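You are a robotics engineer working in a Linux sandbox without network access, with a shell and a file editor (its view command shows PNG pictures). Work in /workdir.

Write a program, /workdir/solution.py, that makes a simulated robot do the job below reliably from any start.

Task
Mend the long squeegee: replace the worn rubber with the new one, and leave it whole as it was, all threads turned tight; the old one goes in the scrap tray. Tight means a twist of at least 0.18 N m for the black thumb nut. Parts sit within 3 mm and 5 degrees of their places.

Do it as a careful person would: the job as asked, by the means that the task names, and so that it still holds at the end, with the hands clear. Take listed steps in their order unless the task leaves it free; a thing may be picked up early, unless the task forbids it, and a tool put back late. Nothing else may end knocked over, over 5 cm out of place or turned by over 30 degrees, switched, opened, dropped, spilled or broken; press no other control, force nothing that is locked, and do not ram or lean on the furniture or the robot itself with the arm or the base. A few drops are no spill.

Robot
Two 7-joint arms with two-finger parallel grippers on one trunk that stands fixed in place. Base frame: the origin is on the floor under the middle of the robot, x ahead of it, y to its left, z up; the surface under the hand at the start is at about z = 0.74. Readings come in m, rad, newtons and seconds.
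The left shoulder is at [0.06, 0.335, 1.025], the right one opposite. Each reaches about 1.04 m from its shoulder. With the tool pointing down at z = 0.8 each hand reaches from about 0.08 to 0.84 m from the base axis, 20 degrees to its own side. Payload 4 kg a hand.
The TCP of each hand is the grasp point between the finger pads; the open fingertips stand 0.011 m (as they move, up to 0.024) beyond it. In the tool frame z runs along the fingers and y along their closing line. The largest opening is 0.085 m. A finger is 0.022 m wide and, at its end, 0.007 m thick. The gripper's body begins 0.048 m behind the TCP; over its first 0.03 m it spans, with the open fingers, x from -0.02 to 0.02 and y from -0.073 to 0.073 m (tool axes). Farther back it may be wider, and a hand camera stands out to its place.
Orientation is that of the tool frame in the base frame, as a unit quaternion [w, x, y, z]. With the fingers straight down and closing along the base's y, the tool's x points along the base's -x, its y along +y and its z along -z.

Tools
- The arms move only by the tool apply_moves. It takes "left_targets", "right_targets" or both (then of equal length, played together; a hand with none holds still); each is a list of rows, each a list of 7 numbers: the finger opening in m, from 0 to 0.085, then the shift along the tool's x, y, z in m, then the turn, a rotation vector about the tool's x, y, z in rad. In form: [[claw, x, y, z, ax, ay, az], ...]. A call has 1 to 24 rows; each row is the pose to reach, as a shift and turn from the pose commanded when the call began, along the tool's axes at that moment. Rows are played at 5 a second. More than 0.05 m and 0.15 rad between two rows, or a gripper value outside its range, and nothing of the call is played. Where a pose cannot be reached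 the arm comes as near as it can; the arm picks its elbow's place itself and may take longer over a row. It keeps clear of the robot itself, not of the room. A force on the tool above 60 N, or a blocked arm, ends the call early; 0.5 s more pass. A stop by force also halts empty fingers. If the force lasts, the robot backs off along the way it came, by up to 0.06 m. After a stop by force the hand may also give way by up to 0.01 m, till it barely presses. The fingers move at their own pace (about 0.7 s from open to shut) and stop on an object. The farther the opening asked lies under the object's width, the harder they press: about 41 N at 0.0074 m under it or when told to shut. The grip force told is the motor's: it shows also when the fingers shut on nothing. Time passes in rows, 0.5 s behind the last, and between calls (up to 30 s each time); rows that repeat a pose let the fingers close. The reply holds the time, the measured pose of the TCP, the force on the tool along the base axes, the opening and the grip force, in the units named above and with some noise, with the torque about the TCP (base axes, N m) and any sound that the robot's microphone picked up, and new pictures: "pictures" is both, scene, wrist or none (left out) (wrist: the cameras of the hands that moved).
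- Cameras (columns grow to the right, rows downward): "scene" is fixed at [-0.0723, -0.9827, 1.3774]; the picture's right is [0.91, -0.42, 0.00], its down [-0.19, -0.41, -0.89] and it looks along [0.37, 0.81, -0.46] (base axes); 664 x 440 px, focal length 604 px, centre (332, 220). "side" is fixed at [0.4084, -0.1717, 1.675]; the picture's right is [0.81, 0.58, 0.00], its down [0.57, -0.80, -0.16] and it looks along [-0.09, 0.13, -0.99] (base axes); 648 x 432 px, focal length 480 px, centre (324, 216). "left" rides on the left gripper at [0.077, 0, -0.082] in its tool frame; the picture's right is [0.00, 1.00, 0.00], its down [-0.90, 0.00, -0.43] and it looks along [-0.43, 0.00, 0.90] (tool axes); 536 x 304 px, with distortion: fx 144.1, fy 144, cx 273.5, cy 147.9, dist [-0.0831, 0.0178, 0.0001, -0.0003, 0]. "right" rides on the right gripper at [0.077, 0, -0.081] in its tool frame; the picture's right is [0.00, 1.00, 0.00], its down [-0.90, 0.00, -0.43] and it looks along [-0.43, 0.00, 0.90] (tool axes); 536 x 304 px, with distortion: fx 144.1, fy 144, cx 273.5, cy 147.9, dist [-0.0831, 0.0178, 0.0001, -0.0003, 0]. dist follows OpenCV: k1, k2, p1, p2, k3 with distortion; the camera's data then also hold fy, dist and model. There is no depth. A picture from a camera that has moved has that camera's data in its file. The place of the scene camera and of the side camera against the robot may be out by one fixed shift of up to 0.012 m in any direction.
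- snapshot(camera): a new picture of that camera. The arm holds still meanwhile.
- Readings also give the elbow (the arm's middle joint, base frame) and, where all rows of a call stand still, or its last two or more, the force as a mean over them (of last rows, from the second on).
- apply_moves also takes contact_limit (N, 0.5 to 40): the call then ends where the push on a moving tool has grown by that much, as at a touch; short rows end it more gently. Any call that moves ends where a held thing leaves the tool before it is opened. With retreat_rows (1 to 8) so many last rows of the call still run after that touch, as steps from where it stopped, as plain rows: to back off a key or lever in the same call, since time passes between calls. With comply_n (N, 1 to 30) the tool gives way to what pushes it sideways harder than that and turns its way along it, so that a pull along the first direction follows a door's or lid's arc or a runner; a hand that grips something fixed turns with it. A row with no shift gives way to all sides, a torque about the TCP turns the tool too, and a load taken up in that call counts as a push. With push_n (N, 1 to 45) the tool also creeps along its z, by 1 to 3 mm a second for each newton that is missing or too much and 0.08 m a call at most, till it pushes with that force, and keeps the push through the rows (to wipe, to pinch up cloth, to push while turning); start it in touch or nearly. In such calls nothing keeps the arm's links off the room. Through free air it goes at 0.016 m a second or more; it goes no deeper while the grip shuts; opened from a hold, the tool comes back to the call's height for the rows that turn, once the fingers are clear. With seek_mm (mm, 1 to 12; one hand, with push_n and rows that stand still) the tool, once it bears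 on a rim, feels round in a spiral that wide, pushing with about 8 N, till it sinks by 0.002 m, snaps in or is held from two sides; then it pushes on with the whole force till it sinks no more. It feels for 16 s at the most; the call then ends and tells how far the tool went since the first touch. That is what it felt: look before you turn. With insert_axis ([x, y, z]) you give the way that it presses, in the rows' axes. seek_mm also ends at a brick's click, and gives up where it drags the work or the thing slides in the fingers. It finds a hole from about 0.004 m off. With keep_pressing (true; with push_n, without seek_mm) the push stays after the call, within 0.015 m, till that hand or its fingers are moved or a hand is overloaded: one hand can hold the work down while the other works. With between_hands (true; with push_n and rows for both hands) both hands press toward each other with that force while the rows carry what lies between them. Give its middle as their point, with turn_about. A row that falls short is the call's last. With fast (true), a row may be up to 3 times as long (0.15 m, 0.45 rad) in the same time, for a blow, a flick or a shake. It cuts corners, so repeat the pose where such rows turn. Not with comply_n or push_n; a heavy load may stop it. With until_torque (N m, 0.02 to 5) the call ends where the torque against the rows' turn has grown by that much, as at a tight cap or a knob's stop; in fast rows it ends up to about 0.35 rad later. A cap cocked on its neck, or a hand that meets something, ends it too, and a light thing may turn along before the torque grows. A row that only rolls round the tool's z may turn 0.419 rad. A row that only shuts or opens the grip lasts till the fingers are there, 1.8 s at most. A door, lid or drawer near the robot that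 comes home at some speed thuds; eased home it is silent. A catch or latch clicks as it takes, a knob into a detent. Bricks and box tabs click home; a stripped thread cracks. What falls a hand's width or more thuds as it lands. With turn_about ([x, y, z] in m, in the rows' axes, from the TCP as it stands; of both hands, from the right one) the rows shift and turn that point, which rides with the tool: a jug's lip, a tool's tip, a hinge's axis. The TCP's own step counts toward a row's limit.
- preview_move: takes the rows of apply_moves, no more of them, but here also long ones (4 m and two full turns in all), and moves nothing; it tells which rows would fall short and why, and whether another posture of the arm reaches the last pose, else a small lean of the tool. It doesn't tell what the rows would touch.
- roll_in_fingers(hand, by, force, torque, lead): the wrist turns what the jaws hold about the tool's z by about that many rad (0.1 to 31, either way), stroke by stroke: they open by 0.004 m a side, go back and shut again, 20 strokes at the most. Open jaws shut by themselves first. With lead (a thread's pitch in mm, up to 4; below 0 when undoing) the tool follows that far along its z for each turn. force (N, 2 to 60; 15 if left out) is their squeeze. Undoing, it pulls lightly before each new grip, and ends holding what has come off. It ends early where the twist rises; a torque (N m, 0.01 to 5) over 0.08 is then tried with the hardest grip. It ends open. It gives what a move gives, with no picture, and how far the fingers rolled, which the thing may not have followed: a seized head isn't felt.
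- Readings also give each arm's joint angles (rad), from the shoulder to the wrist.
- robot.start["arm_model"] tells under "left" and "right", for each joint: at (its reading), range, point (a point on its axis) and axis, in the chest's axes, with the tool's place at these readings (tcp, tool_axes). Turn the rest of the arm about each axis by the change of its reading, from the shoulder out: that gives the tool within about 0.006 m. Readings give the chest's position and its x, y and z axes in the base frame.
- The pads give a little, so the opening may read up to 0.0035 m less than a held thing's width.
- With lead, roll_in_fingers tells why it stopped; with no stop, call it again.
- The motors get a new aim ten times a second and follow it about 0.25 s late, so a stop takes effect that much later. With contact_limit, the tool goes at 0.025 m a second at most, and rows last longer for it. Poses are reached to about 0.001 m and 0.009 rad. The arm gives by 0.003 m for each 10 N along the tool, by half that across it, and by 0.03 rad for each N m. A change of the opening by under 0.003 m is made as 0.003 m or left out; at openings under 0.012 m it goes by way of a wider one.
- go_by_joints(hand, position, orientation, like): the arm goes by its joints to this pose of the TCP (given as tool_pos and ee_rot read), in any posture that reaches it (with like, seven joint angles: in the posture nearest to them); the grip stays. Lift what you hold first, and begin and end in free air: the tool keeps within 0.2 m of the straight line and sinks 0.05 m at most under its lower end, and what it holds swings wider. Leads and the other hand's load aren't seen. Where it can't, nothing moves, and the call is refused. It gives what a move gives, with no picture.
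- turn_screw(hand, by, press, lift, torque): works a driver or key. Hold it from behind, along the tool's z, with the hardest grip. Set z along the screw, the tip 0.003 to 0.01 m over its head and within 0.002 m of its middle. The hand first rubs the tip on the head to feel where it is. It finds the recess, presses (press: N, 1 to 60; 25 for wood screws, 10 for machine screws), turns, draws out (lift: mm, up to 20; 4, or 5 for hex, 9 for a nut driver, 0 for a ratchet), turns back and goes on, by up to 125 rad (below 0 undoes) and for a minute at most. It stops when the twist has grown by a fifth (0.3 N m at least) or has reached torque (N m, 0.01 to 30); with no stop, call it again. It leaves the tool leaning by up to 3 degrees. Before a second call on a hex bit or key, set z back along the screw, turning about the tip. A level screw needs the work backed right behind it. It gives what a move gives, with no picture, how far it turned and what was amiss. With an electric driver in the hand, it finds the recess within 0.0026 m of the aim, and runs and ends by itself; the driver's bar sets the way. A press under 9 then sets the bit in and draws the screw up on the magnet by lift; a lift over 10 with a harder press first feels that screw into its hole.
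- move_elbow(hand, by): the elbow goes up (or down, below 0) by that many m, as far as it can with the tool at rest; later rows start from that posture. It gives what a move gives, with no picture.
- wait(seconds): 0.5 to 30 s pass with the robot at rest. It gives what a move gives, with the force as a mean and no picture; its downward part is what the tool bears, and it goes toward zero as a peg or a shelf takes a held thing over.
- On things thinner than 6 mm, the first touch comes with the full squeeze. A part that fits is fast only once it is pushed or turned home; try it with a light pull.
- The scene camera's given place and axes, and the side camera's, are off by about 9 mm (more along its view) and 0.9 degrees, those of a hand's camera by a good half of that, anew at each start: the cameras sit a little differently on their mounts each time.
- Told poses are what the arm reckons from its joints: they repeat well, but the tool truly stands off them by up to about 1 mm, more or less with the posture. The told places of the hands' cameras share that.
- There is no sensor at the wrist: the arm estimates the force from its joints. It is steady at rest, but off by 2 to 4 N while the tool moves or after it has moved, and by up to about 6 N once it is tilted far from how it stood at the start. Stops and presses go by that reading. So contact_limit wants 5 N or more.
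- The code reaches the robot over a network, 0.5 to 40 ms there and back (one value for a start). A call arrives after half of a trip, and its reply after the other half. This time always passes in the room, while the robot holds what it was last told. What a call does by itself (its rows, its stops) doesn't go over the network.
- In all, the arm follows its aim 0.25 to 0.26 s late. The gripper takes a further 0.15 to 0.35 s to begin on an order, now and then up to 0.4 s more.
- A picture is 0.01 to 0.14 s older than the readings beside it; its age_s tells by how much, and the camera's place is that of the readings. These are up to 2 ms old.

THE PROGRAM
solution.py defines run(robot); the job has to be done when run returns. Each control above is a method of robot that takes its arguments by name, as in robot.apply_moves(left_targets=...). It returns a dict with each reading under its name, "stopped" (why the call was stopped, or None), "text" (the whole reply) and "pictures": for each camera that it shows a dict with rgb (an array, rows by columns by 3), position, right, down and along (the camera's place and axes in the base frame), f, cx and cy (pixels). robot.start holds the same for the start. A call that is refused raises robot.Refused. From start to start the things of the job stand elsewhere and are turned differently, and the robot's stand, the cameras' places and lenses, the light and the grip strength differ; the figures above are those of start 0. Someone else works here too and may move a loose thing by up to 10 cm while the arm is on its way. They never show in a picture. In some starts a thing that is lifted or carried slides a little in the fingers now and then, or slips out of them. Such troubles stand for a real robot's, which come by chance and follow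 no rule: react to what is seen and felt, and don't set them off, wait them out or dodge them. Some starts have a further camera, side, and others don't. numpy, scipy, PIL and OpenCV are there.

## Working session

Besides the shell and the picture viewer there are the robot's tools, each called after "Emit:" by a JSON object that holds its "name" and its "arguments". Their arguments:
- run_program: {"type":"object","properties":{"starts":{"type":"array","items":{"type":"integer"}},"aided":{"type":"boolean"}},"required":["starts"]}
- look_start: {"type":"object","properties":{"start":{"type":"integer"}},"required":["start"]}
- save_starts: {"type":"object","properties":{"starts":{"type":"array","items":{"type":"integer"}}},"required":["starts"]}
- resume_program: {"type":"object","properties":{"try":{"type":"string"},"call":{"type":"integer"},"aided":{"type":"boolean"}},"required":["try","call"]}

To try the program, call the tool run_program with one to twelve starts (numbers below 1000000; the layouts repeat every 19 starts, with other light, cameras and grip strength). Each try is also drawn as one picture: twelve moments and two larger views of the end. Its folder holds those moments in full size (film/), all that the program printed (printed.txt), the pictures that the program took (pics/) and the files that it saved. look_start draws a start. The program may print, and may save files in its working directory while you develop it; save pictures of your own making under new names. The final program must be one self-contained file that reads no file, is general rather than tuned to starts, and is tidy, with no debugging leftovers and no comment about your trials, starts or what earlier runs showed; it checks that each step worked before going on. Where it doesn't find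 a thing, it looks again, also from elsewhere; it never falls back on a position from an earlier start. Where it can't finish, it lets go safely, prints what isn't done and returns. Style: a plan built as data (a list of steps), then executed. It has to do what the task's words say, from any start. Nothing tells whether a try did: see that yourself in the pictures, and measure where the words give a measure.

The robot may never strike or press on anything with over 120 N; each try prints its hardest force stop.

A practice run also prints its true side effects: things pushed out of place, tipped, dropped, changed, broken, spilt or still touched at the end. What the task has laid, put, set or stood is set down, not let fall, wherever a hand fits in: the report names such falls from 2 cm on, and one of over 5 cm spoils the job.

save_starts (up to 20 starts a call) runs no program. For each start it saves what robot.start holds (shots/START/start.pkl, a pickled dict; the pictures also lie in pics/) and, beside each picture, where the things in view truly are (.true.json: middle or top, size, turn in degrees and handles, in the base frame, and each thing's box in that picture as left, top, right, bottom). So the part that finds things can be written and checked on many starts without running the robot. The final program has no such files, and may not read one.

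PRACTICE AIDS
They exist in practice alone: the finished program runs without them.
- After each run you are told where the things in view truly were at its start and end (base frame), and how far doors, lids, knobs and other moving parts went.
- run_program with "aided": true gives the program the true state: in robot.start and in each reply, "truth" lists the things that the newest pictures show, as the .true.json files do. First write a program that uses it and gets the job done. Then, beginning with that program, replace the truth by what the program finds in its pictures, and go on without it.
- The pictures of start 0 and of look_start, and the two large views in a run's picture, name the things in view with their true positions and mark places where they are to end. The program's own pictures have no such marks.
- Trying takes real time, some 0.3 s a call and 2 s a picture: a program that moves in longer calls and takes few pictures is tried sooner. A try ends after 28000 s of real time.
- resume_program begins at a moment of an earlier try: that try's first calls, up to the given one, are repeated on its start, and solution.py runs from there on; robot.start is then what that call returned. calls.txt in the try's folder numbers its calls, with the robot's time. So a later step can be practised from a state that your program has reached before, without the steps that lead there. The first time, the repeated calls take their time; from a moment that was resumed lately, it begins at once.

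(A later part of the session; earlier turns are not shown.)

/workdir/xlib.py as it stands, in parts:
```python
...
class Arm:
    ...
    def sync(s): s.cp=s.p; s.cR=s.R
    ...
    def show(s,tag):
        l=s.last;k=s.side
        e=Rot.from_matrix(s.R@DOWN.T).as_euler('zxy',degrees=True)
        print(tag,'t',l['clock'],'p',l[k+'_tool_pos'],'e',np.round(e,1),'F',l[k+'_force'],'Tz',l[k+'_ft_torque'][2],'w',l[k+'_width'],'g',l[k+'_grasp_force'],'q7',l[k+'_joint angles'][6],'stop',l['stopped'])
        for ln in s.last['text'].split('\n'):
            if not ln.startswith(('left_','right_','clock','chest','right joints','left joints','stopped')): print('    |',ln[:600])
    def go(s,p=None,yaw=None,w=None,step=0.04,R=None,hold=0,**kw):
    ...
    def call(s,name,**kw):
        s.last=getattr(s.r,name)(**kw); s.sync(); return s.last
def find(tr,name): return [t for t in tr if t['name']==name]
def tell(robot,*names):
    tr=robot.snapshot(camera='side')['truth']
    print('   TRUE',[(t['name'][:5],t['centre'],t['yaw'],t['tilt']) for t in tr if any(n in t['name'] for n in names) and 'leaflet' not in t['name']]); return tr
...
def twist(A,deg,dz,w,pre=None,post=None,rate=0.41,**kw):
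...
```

```bash
cd /workdir; ls runs; cat runs/005*/printed.txt; grep -E 'wall|real|TRUE|lift' runs/006*/printed.txt
```

```text
002_start0
003_start0
004_start0
005_start0
005_start8
wall 1798948246.6095698
L t 3.8 p [0.3614, 0.5186, 0.9999] e [0.  0.1 0. ] F [0.3, 0.2, -0.7] Tz 0.07 w 0.0851 g 0.0 q7 3.054 stop None
270 t 16.5 p [0.4802, -0.03, 0.82] e [90.  -0.1 -0.1] F [0.9, 0.1, 2.7] Tz 0.1 w 0.0851 g 0.0 q7 -1.868 stop None
290 t 17.8 p [0.4801, -0.06, 0.8197] e [70.   0.  -0.3] F [1.6, 1.0, 3.0] Tz -0.02 w 0.036 g 0.0 q7 -2.094 stop None
down t 18.7 p [0.4796, -0.0602, 0.8032] e [70.  -0.1 -0.2] F [-0.5, 1.3, 2.3] Tz 0.06 w 0.036 g 0.1 q7 -2.08 stop None
shut t 19.8 p [0.4793, -0.0599, 0.8035] e [70.  -0.1 -0.1] F [-1.3, 0.8, 3.1] Tz 0.06 w 0.0243 g 41.0 q7 -2.08 stop None
loosen t 20.5 p [0.4793, -0.0599, 0.8035] e [73.1 -0.  -0.2] F [-0.1, -1.2, 1.0] Tz 0.0 w 0.0243 g 41.1 q7 -2.037 stop None
loosen t 21.2 p [0.4793, -0.06, 0.8035] e [75.8  0.   0. ] F [0.0, 1.6, 1.6] Tz -0.02 w 0.0243 g 40.9 q7 -1.998 stop None
loosen t 21.9 p [0.4793, -0.06, 0.8035] e [78.9  0.2 -0. ] F [1.8, 3.0, 2.6] Tz -0.02 w 0.0243 g 40.5 q7 -1.955 stop None
loosen t 22.6 p [0.4793, -0.06, 0.8035] e [81.9  0.2 -0. ] F [1.1, 1.9, 1.4] Tz 0.0 w 0.0243 g 40.5 q7 -1.911 stop None
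loosen t 23.3 p [0.4793, -0.06, 0.8035] e [84.8  0.2 -0. ] F [1.1, 1.9, 1.0] Tz 0.03 w 0.0243 g 40.6 q7 -1.869 stop None
loosen t 24.0 p [0.4794, -0.06, 0.8035] e [87.9  0.1  0.1] F [0.5, 1.2, 0.8] Tz 0.05 w 0.0243 g 41.2 q7 -1.826 stop None
stroke t 29.8 p [0.48, -0.0605, 0.8044] e [49.9  0.3  0.1] F [-1.0, 1.9, 2.0] Tz 0.01 w 0.036 g 0.1 q7 2.527 stop None
back t 35.1 p [0.4797, -0.0598, 0.8049] e [70.  -0.1  0.1] F [-1.6, 1.3, 1.8] Tz -0.09 w 0.036 g 0.1 q7 -1.716 stop None
stroke t 41.4 p [0.4794, -0.0597, 0.8056] e [50.2  0.  -0.1] F [-0.6, 1.5, 2.4] Tz 0.01 w 0.0355 g 0.1 q7 2.546 stop None
   TRUE [('black', [0.48, 0.009, 0.786], -90.0, 0), ('black', [0.48, -0.061, 0.788], -129.0, 0), ('black', [0.481, -0.131, 0.786], -90.0, 0), ('long ', [0.513, -0.06, 0.768], -90.0, 0)]
back t 46.5 p [0.4798, -0.0595, 0.8059] e [69.6  0.3  0. ] F [-0.3, 0.8, 2.7] Tz -0.03 w 0.0355 g 0.0 q7 -1.674 stop None
stroke t 53.1 p [0.4798, -0.0601, 0.8065] e [50.1  0.1  0. ] F [2.2, 0.2, 4.4] Tz 0.04 w 0.036 g 0.0 q7 2.576 stop None
   TRUE [('black', [0.48, 0.009, 0.786], -90.0, 0), ('black', [0.48, -0.061, 0.789], -150.0, 0), ('black', [0.481, -0.131, 0.786], -90.0, 0), ('long ', [0.513, -0.06, 0.768], -90.0, 0)]
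back t 58.3 p [0.4798, -0.0591, 0.8067] e [69.9 -0.1  0.1] F [-1.7, 1.2, 2.1] Tz 0.02 w 0.036 g 0.1 q7 -1.642 stop None
stroke t 64.8 p [0.4798, -0.06, 0.8081] e [50.1  0.   0. ] F [0.8, 1.6, 2.0] Tz 0.02 w 0.0368 g 0.0 q7 2.517 stop None
   TRUE [('black', [0.48, 0.009, 0.786], -90.0, 0), ('black', [0.48, -0.061, 0.79], -170.0, 0), ('black', [0.481, -0.131, 0.786], -90.0, 0), ('long ', [0.513, -0.06, 0.768], -90.0, 0)]
back t 70.0 p [0.4796, -0.0592, 0.8079] e [69.9 -0.1  0.1] F [0.2, 0.6, 1.6] Tz -0.07 w 0.0368 g 0.2 q7 -1.792 stop None
stroke t 76.8 p [0.4795, -0.0599, 0.8086] e [49.9 -0.1 -0. ] F [0.8, 1.4, 2.8] Tz -0.05 w 0.036 g 0.1 q7 2.546 stop None
   TRUE [('black', [0.481, 0.01, 0.786], -90.0, 0), ('black', [0.481, -0.06, 0.791], 165.0, 0), ('black', [0.481, -0.13, 0.786], -90.0, 0), ('long ', [0.514, -0.06, 0.768], -90.0, 0)]
back t 82.2 p [0.4798, -0.0595, 0.8086] e [69.9 -0.1  0.1] F [-1.2, 1.4, 1.5] Tz -0.06 w 0.036 g 0.0 q7 -1.665 stop None
stroke t 88.6 p [0.4797, -0.0602, 0.8096] e [50.1 -0.   0.1] F [0.4, -0.3, 0.1] Tz -0.02 w 0.0355 g 0.1 q7 2.543 stop None
   TRUE [('black', [0.48, 0.01, 0.786], -90.0, 0), ('black', [0.48, -0.06, 0.792], 145.0, 0), ('black', [0.481, -0.13, 0.786], -90.0, 0), ('long ', [0.513, -0.06, 0.768], -90.0, 0)]
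back t 93.9 p [0.4793, -0.0596, 0.8096] e [70.   0.2 -0. ] F [0.6, 1.8, 3.5] Tz 0.04 w 0.0355 g 0.1 q7 -1.738 stop None
stroke t 99.8 p [0.48, -0.06, 0.811] e [50.4  0.   0.3] F [-0.7, 2.4, 2.4] Tz 0.06 w 0.0243 g 40.7 q7 2.602 stop None
   TRUE [('black', [0.481, 0.01, 0.786], -90.0, 0), ('black', [0.481, -0.06, 0.794], 120.0, 0), ('black', [0.481, -0.13, 0.786], -90.0, 0), ('long ', [0.514, -0.06, 0.768], -90.0, 0)]
lift t 101.0 p [0.4801, -0.06, 0.8163] e [50.2 -0.2  0.2] F [-0.5, 1.2, 1.8] Tz 0.0 w 0.0243 g 40.9 q7 2.604 stop None
   TRUE [('black', [0.481, 0.01, 0.786], -90.0, 0), ('black', [0.481, -0.06, 0.799], 120.0, 0), ('black', [0.481, -0.13, 0.786], -90.0, 0), ('long ', [0.514, -0.06, 0.768], -90.0, 0)]
real 159.74508237838745
wall 1798948246.619581
L t 2.5 p [0.3605, 0.52, 1.0001] e [ 0.1 -0.3 -0.2] F [-0.1, 0.1, 0.8] Tz -0.02 w 0.0853 g 0.1 q7 3.063 stop None
270 t 15.5 p [0.5299, 0.0196, 0.8199] e [89.8  0.   0.2] F [-0.8, 0.3, 1.4] Tz 0.05 w 0.0853 g 0.0 q7 -2.051 stop None
290 t 16.8 p [0.53, -0.0104, 0.8205] e [70.   0.1  0.1] F [0.3, -1.8, 1.4] Tz -0.13 w 0.0364 g 0.0 q7 -2.29 stop None
down t 17.7 p [0.5298, -0.01, 0.8034] e [70.2  0.   0.2] F [-0.5, -0.9, 1.9] Tz 0.08 w 0.0364 g 0.0 q7 -2.283 stop None
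shut t 19.2 p [0.5297, -0.0099, 0.8035] e [70.  -0.1 -0.1] F [0.1, -1.1, 0.9] Tz -0.13 w 0.0245 g 42.8 q7 -2.288 stop None
loosen t 20.0 p [0.5296, -0.01, 0.8035] e [72.8 -0.1 -0.1] F [-1.6, -1.8, 2.9] Tz -0.13 w 0.0245 g 42.8 q7 -2.248 stop None
loosen t 20.7 p [0.5295, -0.0102, 0.8035] e [75.8 -0.1 -0.1] F [-1.0, -2.5, 1.4] Tz -0.04 w 0.0245 g 42.8 q7 -2.203 stop None
loosen t 21.4 p [0.5296, -0.0101, 0.8035] e [78.8 -0.1 -0.1] F [-2.2, -3.5, 1.6] Tz -0.13 w 0.0245 g 42.9 q7 -2.161 stop None
loosen t 22.1 p [0.5296, -0.0101, 0.8035] e [81.9 -0.1 -0.1] F [-0.3, -1.6, 1.7] Tz -0.1 w 0.0245 g 42.8 q7 -2.115 stop None
loosen t 22.8 p [0.5296, -0.0101, 0.8035] e [85.1 -0.1 -0.1] F [-1.4, -0.7, 1.3] Tz -0.17 w 0.0245 g 43.1 q7 -2.068 stop None
loosen t 23.5 p [0.5296, -0.0101, 0.8035] e [88.1 -0.1 -0.1] F [-0.5, -1.3, 1.6] Tz -0.04 w 0.0245 g 42.4 q7 -2.023 stop None
stroke t 29.6 p [0.53, -0.0101, 0.8046] e [50.1  0.  -0.1] F [-1.2, -0.1, 1.5] Tz 0.03 w 0.036 g 0.0 q7 2.662 stop None
back t 35.1 p [0.5303, -0.0094, 0.8041] e [69.9 -0.  -0.2] F [-1.0, -1.5, 3.1] Tz -0.05 w 0.036 g 0.0 q7 -1.84 stop None
stroke t 41.7 p [0.5303, -0.0104, 0.805] e [50.1 -0.1 -0.3] F [-1.2, -0.9, 1.6] Tz -0.15 w 0.0364 g 0.1 q7 2.704 stop None
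   TRUE [('black', [0.531, 0.06, 0.786], -90.0, 0), ('black', [0.531, -0.01, 0.788], -128.0, 0), ('black', [0.531, -0.08, 0.786], -90.0, 0), ('long ', [0.564, -0.01, 0.768], -90.0, 0)]
back t 47.2 p [0.5301, -0.0101, 0.8057] e [70.  -0.1 -0.1] F [-1.1, -1.0, 1.8] Tz -0.02 w 0.0364 g 0.0 q7 -1.939 stop None
stroke t 53.8 p [0.5299, -0.0103, 0.8062] e [50.1  0.  -0.1] F [-0.7, -1.5, 2.3] Tz -0.02 w 0.036 g 0.1 q7 2.669 stop None
   TRUE [('black', [0.531, 0.06, 0.786], -90.0, 0), ('black', [0.531, -0.01, 0.789], -152.0, 0), ('black', [0.531, -0.08, 0.786], -90.0, 0), ('long ', [0.564, -0.01, 0.768], -90.0, 0)]
back t 59.4 p [0.5304, -0.0093, 0.8064] e [69.9 -0.  -0.2] F [-0.5, -1.7, 2.1] Tz -0.01 w 0.036 g 0.0 q7 -1.819 stop None
stroke t 65.9 p [0.5302, -0.0101, 0.8074] e [50.  -0.1 -0. ] F [-0.1, -0.7, 1.0] Tz 0.1 w 0.0364 g 0.1 q7 2.7 stop None
   TRUE [('black', [0.53, 0.059, 0.786], -90.0, 0), ('black', [0.53, -0.011, 0.79], -172.0, 0), ('black', [0.531, -0.081, 0.786], -90.0, 0), ('long ', [0.563, -0.01, 0.768], -90.0, 0)]
back t 71.4 p [0.53, -0.0095, 0.8072] e [70.  -0.2 -0.1] F [-1.0, -0.4, -0.2] Tz -0.09 w 0.0364 g 0.1 q7 -1.848 stop None
stroke t 78.2 p [0.5303, -0.0099, 0.8086] e [49.9 -0.1 -0.2] F [-0.7, -0.7, 1.5] Tz -0.08 w 0.036 g 0.0 q7 2.676 stop None
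   TRUE [('black', [0.53, 0.059, 0.786], -90.0, 0), ('black', [0.53, -0.011, 0.791], 164.0, 0), ('black', [0.531, -0.081, 0.786], -90.0, 0), ('long ', [0.563, -0.01, 0.768], -90.0, 0)]
back t 83.6 p [0.5299, -0.0097, 0.8083] e [69.9 -0.  -0.2] F [-0.1, -1.2, 1.2] Tz -0.07 w 0.036 g 0.0 q7 -1.881 stop None
stroke t 90.2 p [0.53, -0.0101, 0.8091] e [50.1 -0.  -0.3] F [0.0, -0.8, 0.8] Tz -0.04 w 0.0364 g 0.1 q7 2.663 stop None
   TRUE [('black', [0.53, 0.059, 0.786], -90.0, 0), ('black', [0.53, -0.011, 0.792], 143.0, 0), ('black', [0.531, -0.081, 0.786], -90.0, 0), ('long ', [0.563, -0.01, 0.768], -90.0, 0)]
back t 95.7 p [0.5303, -0.0097, 0.8092] e [70.  -0.  -0.2] F [-1.6, -1.1, 1.8] Tz -0.09 w 0.0364 g 0.1 q7 -1.871 stop None
stroke t 101.9 p [0.5305, -0.0098, 0.8097] e [50.2 -0.  -0.3] F [0.3, 0.0, 1.0] Tz 0.04 w 0.0241 g 41.9 q7 2.705 stop None
   TRUE [('black', [0.531, 0.06, 0.786], -90.0, 0), ('black', [0.531, -0.011, 0.793], 119.0, 0), ('black', [0.531, -0.08, 0.786], -90.0, 0), ('long ', [0.564, -0.01, 0.768], -90.0, 0)]
lift t 103.0 p [0.5307, -0.0097, 0.8161] e [50.1 -0.2 -0.2] F [0.4, -1.6, 0.0] Tz -0.06 w 0.0241 g 42.7 q7 2.709 stop None
   TRUE [('black', [0.531, 0.06, 0.786], -90.0, 0), ('black', [0.531, -0.011, 0.799], 119.0, 1), ('black', [0.531, -0.08, 0.786], -90.0, 0), ('long ', [0.564, -0.01, 0.768], -90.0, 0)]
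real 171.21992897987366grep: runs/006*/printed.txt: No such file or directory
```

```bash
cd /workdir; cat xlib.py > solution.py; cat >> solution.py <<'E'
def nut(robot):
    tr=robot.snapshot(camera='side')['truth']
    n=sorted(find(tr,'black thumb nut'),key=lambda t:t['centre'][1])[1]
    print('    nut',n['centre'],n['yaw'],n['tilt'],n['foot_top_z'],find(tr,'long squeegee')[0]['centre'])
def run(robot):
    A=Arm(robot,'right'); A.w=0
    A.go([0.4815,-0.06,0.8163],50);
    A.go([0.4815,-0.06,0.800],50,step=0.001,contact_limit=5);A.show('touch');nut(robot)
    twist(A,-340,-0.001,0.0,push_n=6);A.sync();A.show('first');nut(robot)
    A.go(w=0.036)
    for i in range(7):
        A.go([0.4805,-0.06,0.8095-0.00095*i])
        twist(A,340,0,0.036)
        twist(A,-340,-0.00095,0.0,pre=0.0,until_torque=0.25);A.show('stroke');nut(robot)
        if A.last['stopped']: break
        A.go(w=0.036)
    r=A.call('wait',seconds=1);A.show('wait')
    A.go(w=0.036);A.show('open');nut(robot)
    A.go([0.4805,-0.06,0.8035],-90);A.show('re')
    A.go(w=0.0);A.show('shut')
    for i in range(10):
        twist(A,-1.5,0,0.0); A.show('t')
    nut(robot)
    for i in range(4):
        twist(A,-10,0,0.0,rate=0.05); A.show('T')
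    nut(robot)
    A.go(w=0.036);A.show('open');nut(robot)
    A.go(w=0.0);A.show('shut')
    for i in range(8):
        twist(A,1,0,0.0); A.show('u')
    nut(robot)
    print('.'*3000)
E
```

```text
(no output)
```

Emit:
{"name": "resume_program", "arguments": {"try": "runs/005_start0", "call": 36, "aided": true}}

```text
start 0: the program ran to its end; ended at 231 s after 68 calls; force stops 0; side effects: sq nut1 is still touched; picture: runs/006_start0/film.png
truly, at the start (base frame, m): new rubber middle [0.341, 0.087, 0.744], turned -96.0 degrees; clamp bar middle [0.48, -0.06, 0.775], turned -90.0 degrees; black thumb nut middle [0.48, 0.01, 0.786], turned -90.0 degrees; black thumb nut middle [0.48, -0.06, 0.786], turned -90.0 degrees; black thumb nut middle [0.48, -0.13, 0.786], turned -90.0 degrees; worn rubber middle [0.469, -0.06, 0.766], turned -90.0 degrees; scrap top [0.334, -0.181, 0.744], turned -93.0 degrees; long squeegee middle [0.513, -0.06, 0.768], turned -90.0 degrees; squeegee leaflet middle [0.692, -0.059, 0.873], turned -87.0 degrees; scrap tray middle [0.334, -0.181, 0.752], turned -93.0 degrees; green bundle middle [0.465, -0.4, 0.748], turned 0.0 degrees; yellow mesh panel middle [0.515, 0.313, 0.75], turned 0.0 degrees; red frame clip middle [0.374, 0.315, 0.748], turned -90.0 degrees; orange bundle middle [0.465, -0.475, 0.748], turned 0.0 degrees; red frame clip middle [0.306, 0.315, 0.748], turned -90.0 degrees; red frame clip middle [0.374, 0.375, 0.748], turned -90.0 degrees
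truly, at the end (base frame, m): new rubber middle [0.341, 0.087, 0.744], turned -96.0 degrees; clamp bar middle [0.48, -0.061, 0.775], turned -90.0 degrees; black thumb nut middle [0.48, 0.009, 0.786], turned -89.0 degrees; black thumb nut middle [0.48, -0.061, 0.786], turned -70.0 degrees; black thumb nut middle [0.481, -0.131, 0.786], turned -89.0 degrees; worn rubber middle [0.469, -0.061, 0.766], turned -90.0 degrees; scrap top [0.334, -0.181, 0.744], turned -93.0 degrees; long squeegee middle [0.513, -0.06, 0.769], turned -90.0 degrees; scrap tray middle [0.334, -0.181, 0.752], turned -93.0 degrees; squeegee leaflet middle [0.692, -0.059, 0.873], turned -87.0 degrees; corner pin middle [0.335, 0.513, 0.76], turned -90.0 degrees; corner pin middle [0.335, 0.469, 0.76], turned -90.0 degrees; red frame clip middle [0.374, 0.375, 0.748], turned -90.0 degrees; red frame clip middle [0.306, 0.375, 0.748], turned -90.0 degrees; red frame clip middle [0.374, 0.315, 0.748], turned -90.0 degrees; red frame clip middle [0.306, 0.315, 0.748], turned -90.0 degrees
............................................................................................................................................................................................................................................................................................................................................................................................................................................................................................................................................................................................................................................................................................................................................................................................................................................................................................................................................................................................................................................................................................................................................................................................................................................................................................................................................................................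.......................................................................................................................................................................................................................................................................................................................................................................................................................................................................................................................................................................................................................................................................................................................................................................................................................................................................................................................................................................................................................................................................................................................................................................................................................
```

```bash
cd /workdir; grep -v '^\.\.\.' runs/006*/printed.txt | sed 's/ p \[\(.*\)\] e \[/ \1 e [/; s/ q7 [-0-9.]* stop None//' | cut -c1-260
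```

```text
touch t 103.7 0.4814, -0.0599, 0.8128 e [49.7  0.4 -0.1] F [1.6, 1.7, 4.3] Tz 0.01 w 0.0243 g 40.4 q7 2.594 stop stopped in row 7 (right hand): the force on the tool changed by as much as was asked; the commanded pose now lies on the row's line, as far along a
    nut [0.482, -0.06, 0.796] 119.0 1 [0.788, 0.803] [0.514, -0.06, 0.768]
first t 113.1 0.4792, -0.0606, 0.8089 e [69.8 -0.2 -0.1] F [-2.7, 0.2, 4.6] Tz -0.05 w 0.024 g 40.7
    nut [0.481, -0.06, 0.792] 139.0 0 [0.784, 0.799] [0.514, -0.06, 0.768]
stroke t 128.0 0.4801, -0.0582, 0.8072 e [69.6  0.4 -0.2] F [-6.1, -1.8, 2.6] Tz 0.0 w 0.0259 g 41.0
    nut [0.481, -0.06, 0.791] 158.0 0 [0.783, 0.799] [0.514, -0.06, 0.769]
stroke t 142.7 0.4804, -0.0583, 0.8068 e [69.5  0.4  0. ] F [-4.6, 1.3, 3.2] Tz 0.06 w 0.024 g 40.8
    nut [0.481, -0.06, 0.79] -180.0 0 [0.783, 0.798] [0.514, -0.06, 0.769]
stroke t 155.9 0.4799, -0.059, 0.8075 e [69.6  0.4 -0.2] F [-6.4, 0.1, 3.1] Tz -0.01 w 0.0256 g 40.9
    nut [0.481, -0.06, 0.789] -161.0 0 [0.782, 0.797] [0.514, -0.06, 0.769]
stroke t 172.0 0.4798, -0.0603, 0.8062 e [69.8  0.5 -0.2] F [-6.3, 1.1, 4.1] Tz -0.01 w 0.024 g 40.3
    nut [0.481, -0.06, 0.788] -134.0 0 [0.781, 0.796] [0.514, -0.06, 0.769]
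stroke t 186.8 0.4799, -0.0591, 0.8047 e [69.7  0.6 -0. ] F [-5.4, 1.8, 1.7] Tz 0.03 w 0.0256 g 41.1
    nut [0.481, -0.06, 0.788] -115.0 0 [0.78, 0.795] [0.514, -0.06, 0.769]
stroke t 202.5 0.4789, -0.0593, 0.8039 e [125.    0.4   0.2] F [-3.6, -0.2, 3.3] Tz -0.2 w 0.024 g 41.2 q7 -1.169 stop stopped in row 15 (right hand): the torque grew by the amount asked; the commanded pose is now the measured one
    nut [0.481, -0.06, 0.786] -33.0 0 [0.779, 0.794] [0.514, -0.06, 0.769]
wait t 204.0 0.4789, -0.0592, 0.8039 e [125.5   0.4   0.2] F [-2.0, 0.2, 3.7] Tz -0.07 w 0.024 g 41.1
open t 205.1 0.4789, -0.0593, 0.8039 e [125.5   0.4   0.2] F [-0.7, 1.6, 3.2] Tz -0.07 w 0.036 g 0.1
    nut [0.481, -0.06, 0.786] -32.0 0 [0.779, 0.794] [0.514, -0.06, 0.768]
re t 209.4 0.4804, -0.0602, 0.8033 e [-90.2  -0.3   0. ] F [0.3, 1.5, 2.0] Tz -0.06 w 0.036 g 0.0
shut t 210.5 0.4794, -0.0599, 0.8033 e [-90.2  -0.2   0.1] F [-2.2, 1.8, 2.6] Tz -0.09 w 0.0253 g 40.9
t t 211.2 0.4795, -0.06, 0.8033 e [-91.3   0.    0.2] F [-2.3, 1.7, 2.8] Tz 0.08 w 0.0253 g 40.8
t t 211.9 0.4795, -0.0602, 0.8032 e [-92.8   0.1   0.4] F [-3.1, 0.6, 3.3] Tz 0.1 w 0.0248 g 41.0
t t 212.6 0.4795, -0.0602, 0.8031 e [-94.3  -0.1   0.2] F [-4.1, 3.2, 3.1] Tz 0.01 w 0.0248 g 40.1
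t t 213.3 0.4795, -0.0604, 0.803 e [-95.9   0.    0.5] F [-3.4, 3.8, 1.7] Tz -0.09 w 0.0243 g 40.8
t t 214.1 0.4795, -0.0603, 0.803 e [-97.2  -0.2   0.3] F [-3.0, 1.6, 1.0] Tz -0.01 w 0.0243 g 41.2
t t 214.8 0.4795, -0.0604, 0.8029 e [-98.4   0.    0.3] F [-3.8, 0.2, 2.3] Tz 0.12 w 0.024 g 41.0
t t 215.5 0.4794, -0.0603, 0.8029 e [-100.1    0.     0.5] F [-3.8, -0.8, 2.4] Tz 0.09 w 0.024 g 40.4
t t 216.2 0.4794, -0.0603, 0.8029 e [-101.2    0.     0.3] F [-4.0, -0.2, 3.2] Tz 0.15 w 0.024 g 41.1
t t 216.9 0.4793, -0.0601, 0.8029 e [-1.028e+02 -1.000e-01  3.000e-01] F [-5.1, 0.7, 1.3] Tz 0.12 w 0.024 g 41.0
t t 217.6 0.4793, -0.0601, 0.8029 e [-1.043e+02 -1.000e-01  3.000e-01] F [-3.8, 0.2, 1.4] Tz 0.19 w 0.024 g 41.3
    nut [0.48, -0.06, 0.786] -38.0 0 [0.779, 0.794] [0.513, -0.06, 0.769]
T t 218.9 0.479, -0.0599, 0.8029 e [-114.     0.     0.4] F [-4.0, 0.2, 1.8] Tz 0.42 w 0.024 g 40.6
T t 220.2 0.4789, -0.0597, 0.8026 e [-123.9   -0.     0.3] F [-4.3, 1.7, 4.0] Tz 0.41 w 0.024 g 41.0
T t 221.5 0.479, -0.0597, 0.8027 e [-1.335e+02 -1.000e-01  5.000e-01] F [-3.8, 2.6, 2.3] Tz 0.57 w 0.024 g 40.8
T t 222.8 0.479, -0.0596, 0.8025 e [-143.3    0.     0.4] F [-2.7, 2.9, 2.8] Tz 0.68 w 0.0243 g 40.8
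    nut [0.48, -0.06, 0.786] -72.0 0 [0.779, 0.794] [0.513, -0.06, 0.769]
open t 224.4 0.4792, -0.0596, 0.8026 e [-143.3    0.     0.4] F [-0.3, 1.9, 1.8] Tz 0.04 w 0.0365 g 0.1
    nut [0.48, -0.06, 0.786] -72.0 0 [0.779, 0.794] [0.513, -0.06, 0.768]
shut t 225.5 0.4791, -0.0595, 0.8026 e [-143.1   -0.     0.4] F [-0.6, 2.0, 2.0] Tz 0.04 w 0.0243 g 40.6
u t 226.2 0.4791, -0.0595, 0.8027 e [-143.2    0.     0.4] F [-2.2, 2.8, 1.9] Tz 0.46 w 0.0243 g 40.6
u t 226.9 0.4792, -0.0595, 0.8027 e [-143.2   -0.     0.5] F [-2.7, 2.9, 2.1] Tz 0.03 w 0.0243 g 40.7
u t 227.6 0.4798, -0.0601, 0.8026 e [-1.421e+02  1.000e-01  1.000e-01] F [-2.7, 1.2, 3.8] Tz -0.06 w 0.0243 g 40.2
u t 228.3 0.48, -0.06, 0.8026 e [-1.412e+02  1.000e-01  1.000e-01] F [-3.6, 2.3, 3.9] Tz -0.07 w 0.0243 g 40.6
u t 229.0 0.4801, -0.06, 0.8027 e [-1.404e+02  1.000e-01  3.000e-01] F [-3.5, 3.1, 3.1] Tz -0.17 w 0.024 g 40.2
u t 229.7 0.4798, -0.0601, 0.8027 e [-1.391e+02  1.000e-01  4.000e-01] F [-2.8, 3.4, 3.7] Tz -0.12 w 0.024 g 41.0
u t 230.4 0.4798, -0.0601, 0.8027 e [-1.386e+02  1.000e-01  4.000e-01] F [-4.5, 2.0, 3.4] Tz -0.22 w 0.024 g 40.6
u t 231.2 0.4798, -0.0601, 0.8026 e [-1.377e+02 -1.000e-01  2.000e-01] F [-2.9, 0.8, 3.6] Tz -0.39 w 0.024 g 40.2
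    nut [0.48, -0.061, 0.786] -70.0 0 [0.779, 0.794] [0.513, -0.06, 0.769]
```

```bash
cd /workdir; cat xlib.py > solution.py; cat >> solution.py <<'E'
import sys
def run(robot):
    try: run2(robot)
    finally: print('.'*2100)
def run2(robot):
    t0=time.time(); print('wall',t0)
    tr=robot.start['truth']
    nuts=sorted([t['centre'] for t in find(tr,'black thumb nut')],key=lambda c:c[1])
    A=Arm(robot,'right'); L=Arm(robot,'left')
    L.go([0.36,0.52,1.0])
    c=np.array(nuts[1]); c[2]=0
    log=[]
    def pic(tag,*a,**k):
        A.go(*a,hold=1,pictures='wrist',**k)
        log.append((tag,{k:v for k,v in A.last.items() if k!='text'})); pickle.dump(log,open('log.pkl','wb'))
    def true(name):
        for cam in ('side','scene','right'):
            t=find(robot.snapshot(camera=cam)['truth'],name)
            if t: return t[0]
    pic('survey',c+[-0.06,0,0.99],0)
    pic('cal',c+[0.03,0,0.83],0)
    pic('cal',c+[0,-0.03,0.82],-90)
    pic('cal',c+[-0.03,0,0.83],-180)
    pic('cal',c+[0,0.03,0.82],-270)
    pic('cal',c+[0,0,0.90],-270)
    for i,dy in enumerate((-0.07,0.0,0.07)):
        n=c+[0,dy,0]
        if i: A.go(yaw=-150)
        pic('overnut',n+[0,0,0.83],-290,w=0.036)
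        A.go(n+[0,0,0.8035],-290,hold=1)
        for k in range(6):
            twist(A,340,0.00095,0.0,pre=0.0,post=0.036)
            twist(A,-340,0,0.036)
        twist(A,340,0.0012,0.0,pre=0.0)
        pic('nutlift',A.cp+[0,0,0.012]); A.show('lift')
        p=c+[-0.02+0.045*i,-0.175,0]
        A.go(p+[0,0,0.825],0); A.go(p+[0,0,0.775],0)
        A.go(p+[0,0,0.755],0,step=0.002,contact_limit=6); A.show('parked')
        A.go(w=0.04); pic('parked',p+[0,0,0.83],0)
    tell(robot,'nut','bar','squee','rubber')
    pic('bar',c+[0,0,0.83],-90,w=0.036)
    A.go(c+[0,0,0.7945],hold=1); A.go(w=0); A.show('bargrip')
    pic('barheld0')
    A.go(c+[0,0,0.815],step=0.003); A.show('barup'); pic('barheld1')
    tell(robot,'bar','squee','rubber')
    pic('barheld2',c+[0.058,0,0.815])
    A.go(c+[0.058,0,0.78],step=0.002,contact_limit=6); A.show('bar on handle')
    A.go(w=0.036); A.go(c+[0.058,0,0.83])
    pic('worn',c+[-0.011,0,0.83],-90,w=0.058)
    tell(robot,'bar','squee','rubber')
    A.go(c+[-0.011,0,0.7845],hold=1,contact_limit=10); A.show('worn down'); A.go(w=0); A.show('worngrip')
    pic('wornheld0')
    A.go(c+[-0.011,0,0.815],step=0.003); A.show('wornup'); pic('wornheld1')
    tell(robot,'bar','squee','rubber')
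    t=true('scrap tray') or true('scrap'); print(t)
    p=np.array(t.get('centre',t.get('top'))); p[2]=0
    pic('tray',p+[0,0,0.815],t['yaw'])
    A.go(p+[0,0,0.775]); A.go(p+[0,0,0.755],step=0.002,contact_limit=6); A.show('in tray')
    A.go(w=0.054); pic('intray',p+[0,0,0.83])
    pic('studs',c+[-0.011,0,0.815],-90)
    pic('studs',c+[-0.04,0,0.815],-90)
    pic('studs',c+[0,0,0.815],0)
    pic('studs',c+[0.06,0,0.815],0)
    tell(robot,'bar','squee','rubber','tray')
    t=true('new rubber'); p=np.array(t['centre']); p[2]=0
    y0=(t['yaw']+90+180)%360-180
    if y0>90: y0-=360; 
    A.go(yaw=-90)
    pic('new',p+[0,0,0.85],y0-90,w=0.06); A.show('new')
    t=true('new rubber'); print(t); p=np.array(t['centre']); p[2]=0
    pic('new',p+[0,0,0.80],y0-90)
    A.go(p+[0,0,0.762],contact_limit=10,hold=1); A.show('new down'); A.go(w=0); A.show('newgrip')
    pic('newheld0')
    A.go(p+[0,0,0.82]); pic('newheld1'); A.show('newup')
    pic('newheld2',c+[-0.05,0,0.82],-90)
    pic('newheld3',c+[-0.011,0,0.815],-90)
    tell(robot,'bar','squee','rubber','tray','nut')
    print('real',time.time()-t0)
E
```

```text
(no output)
```

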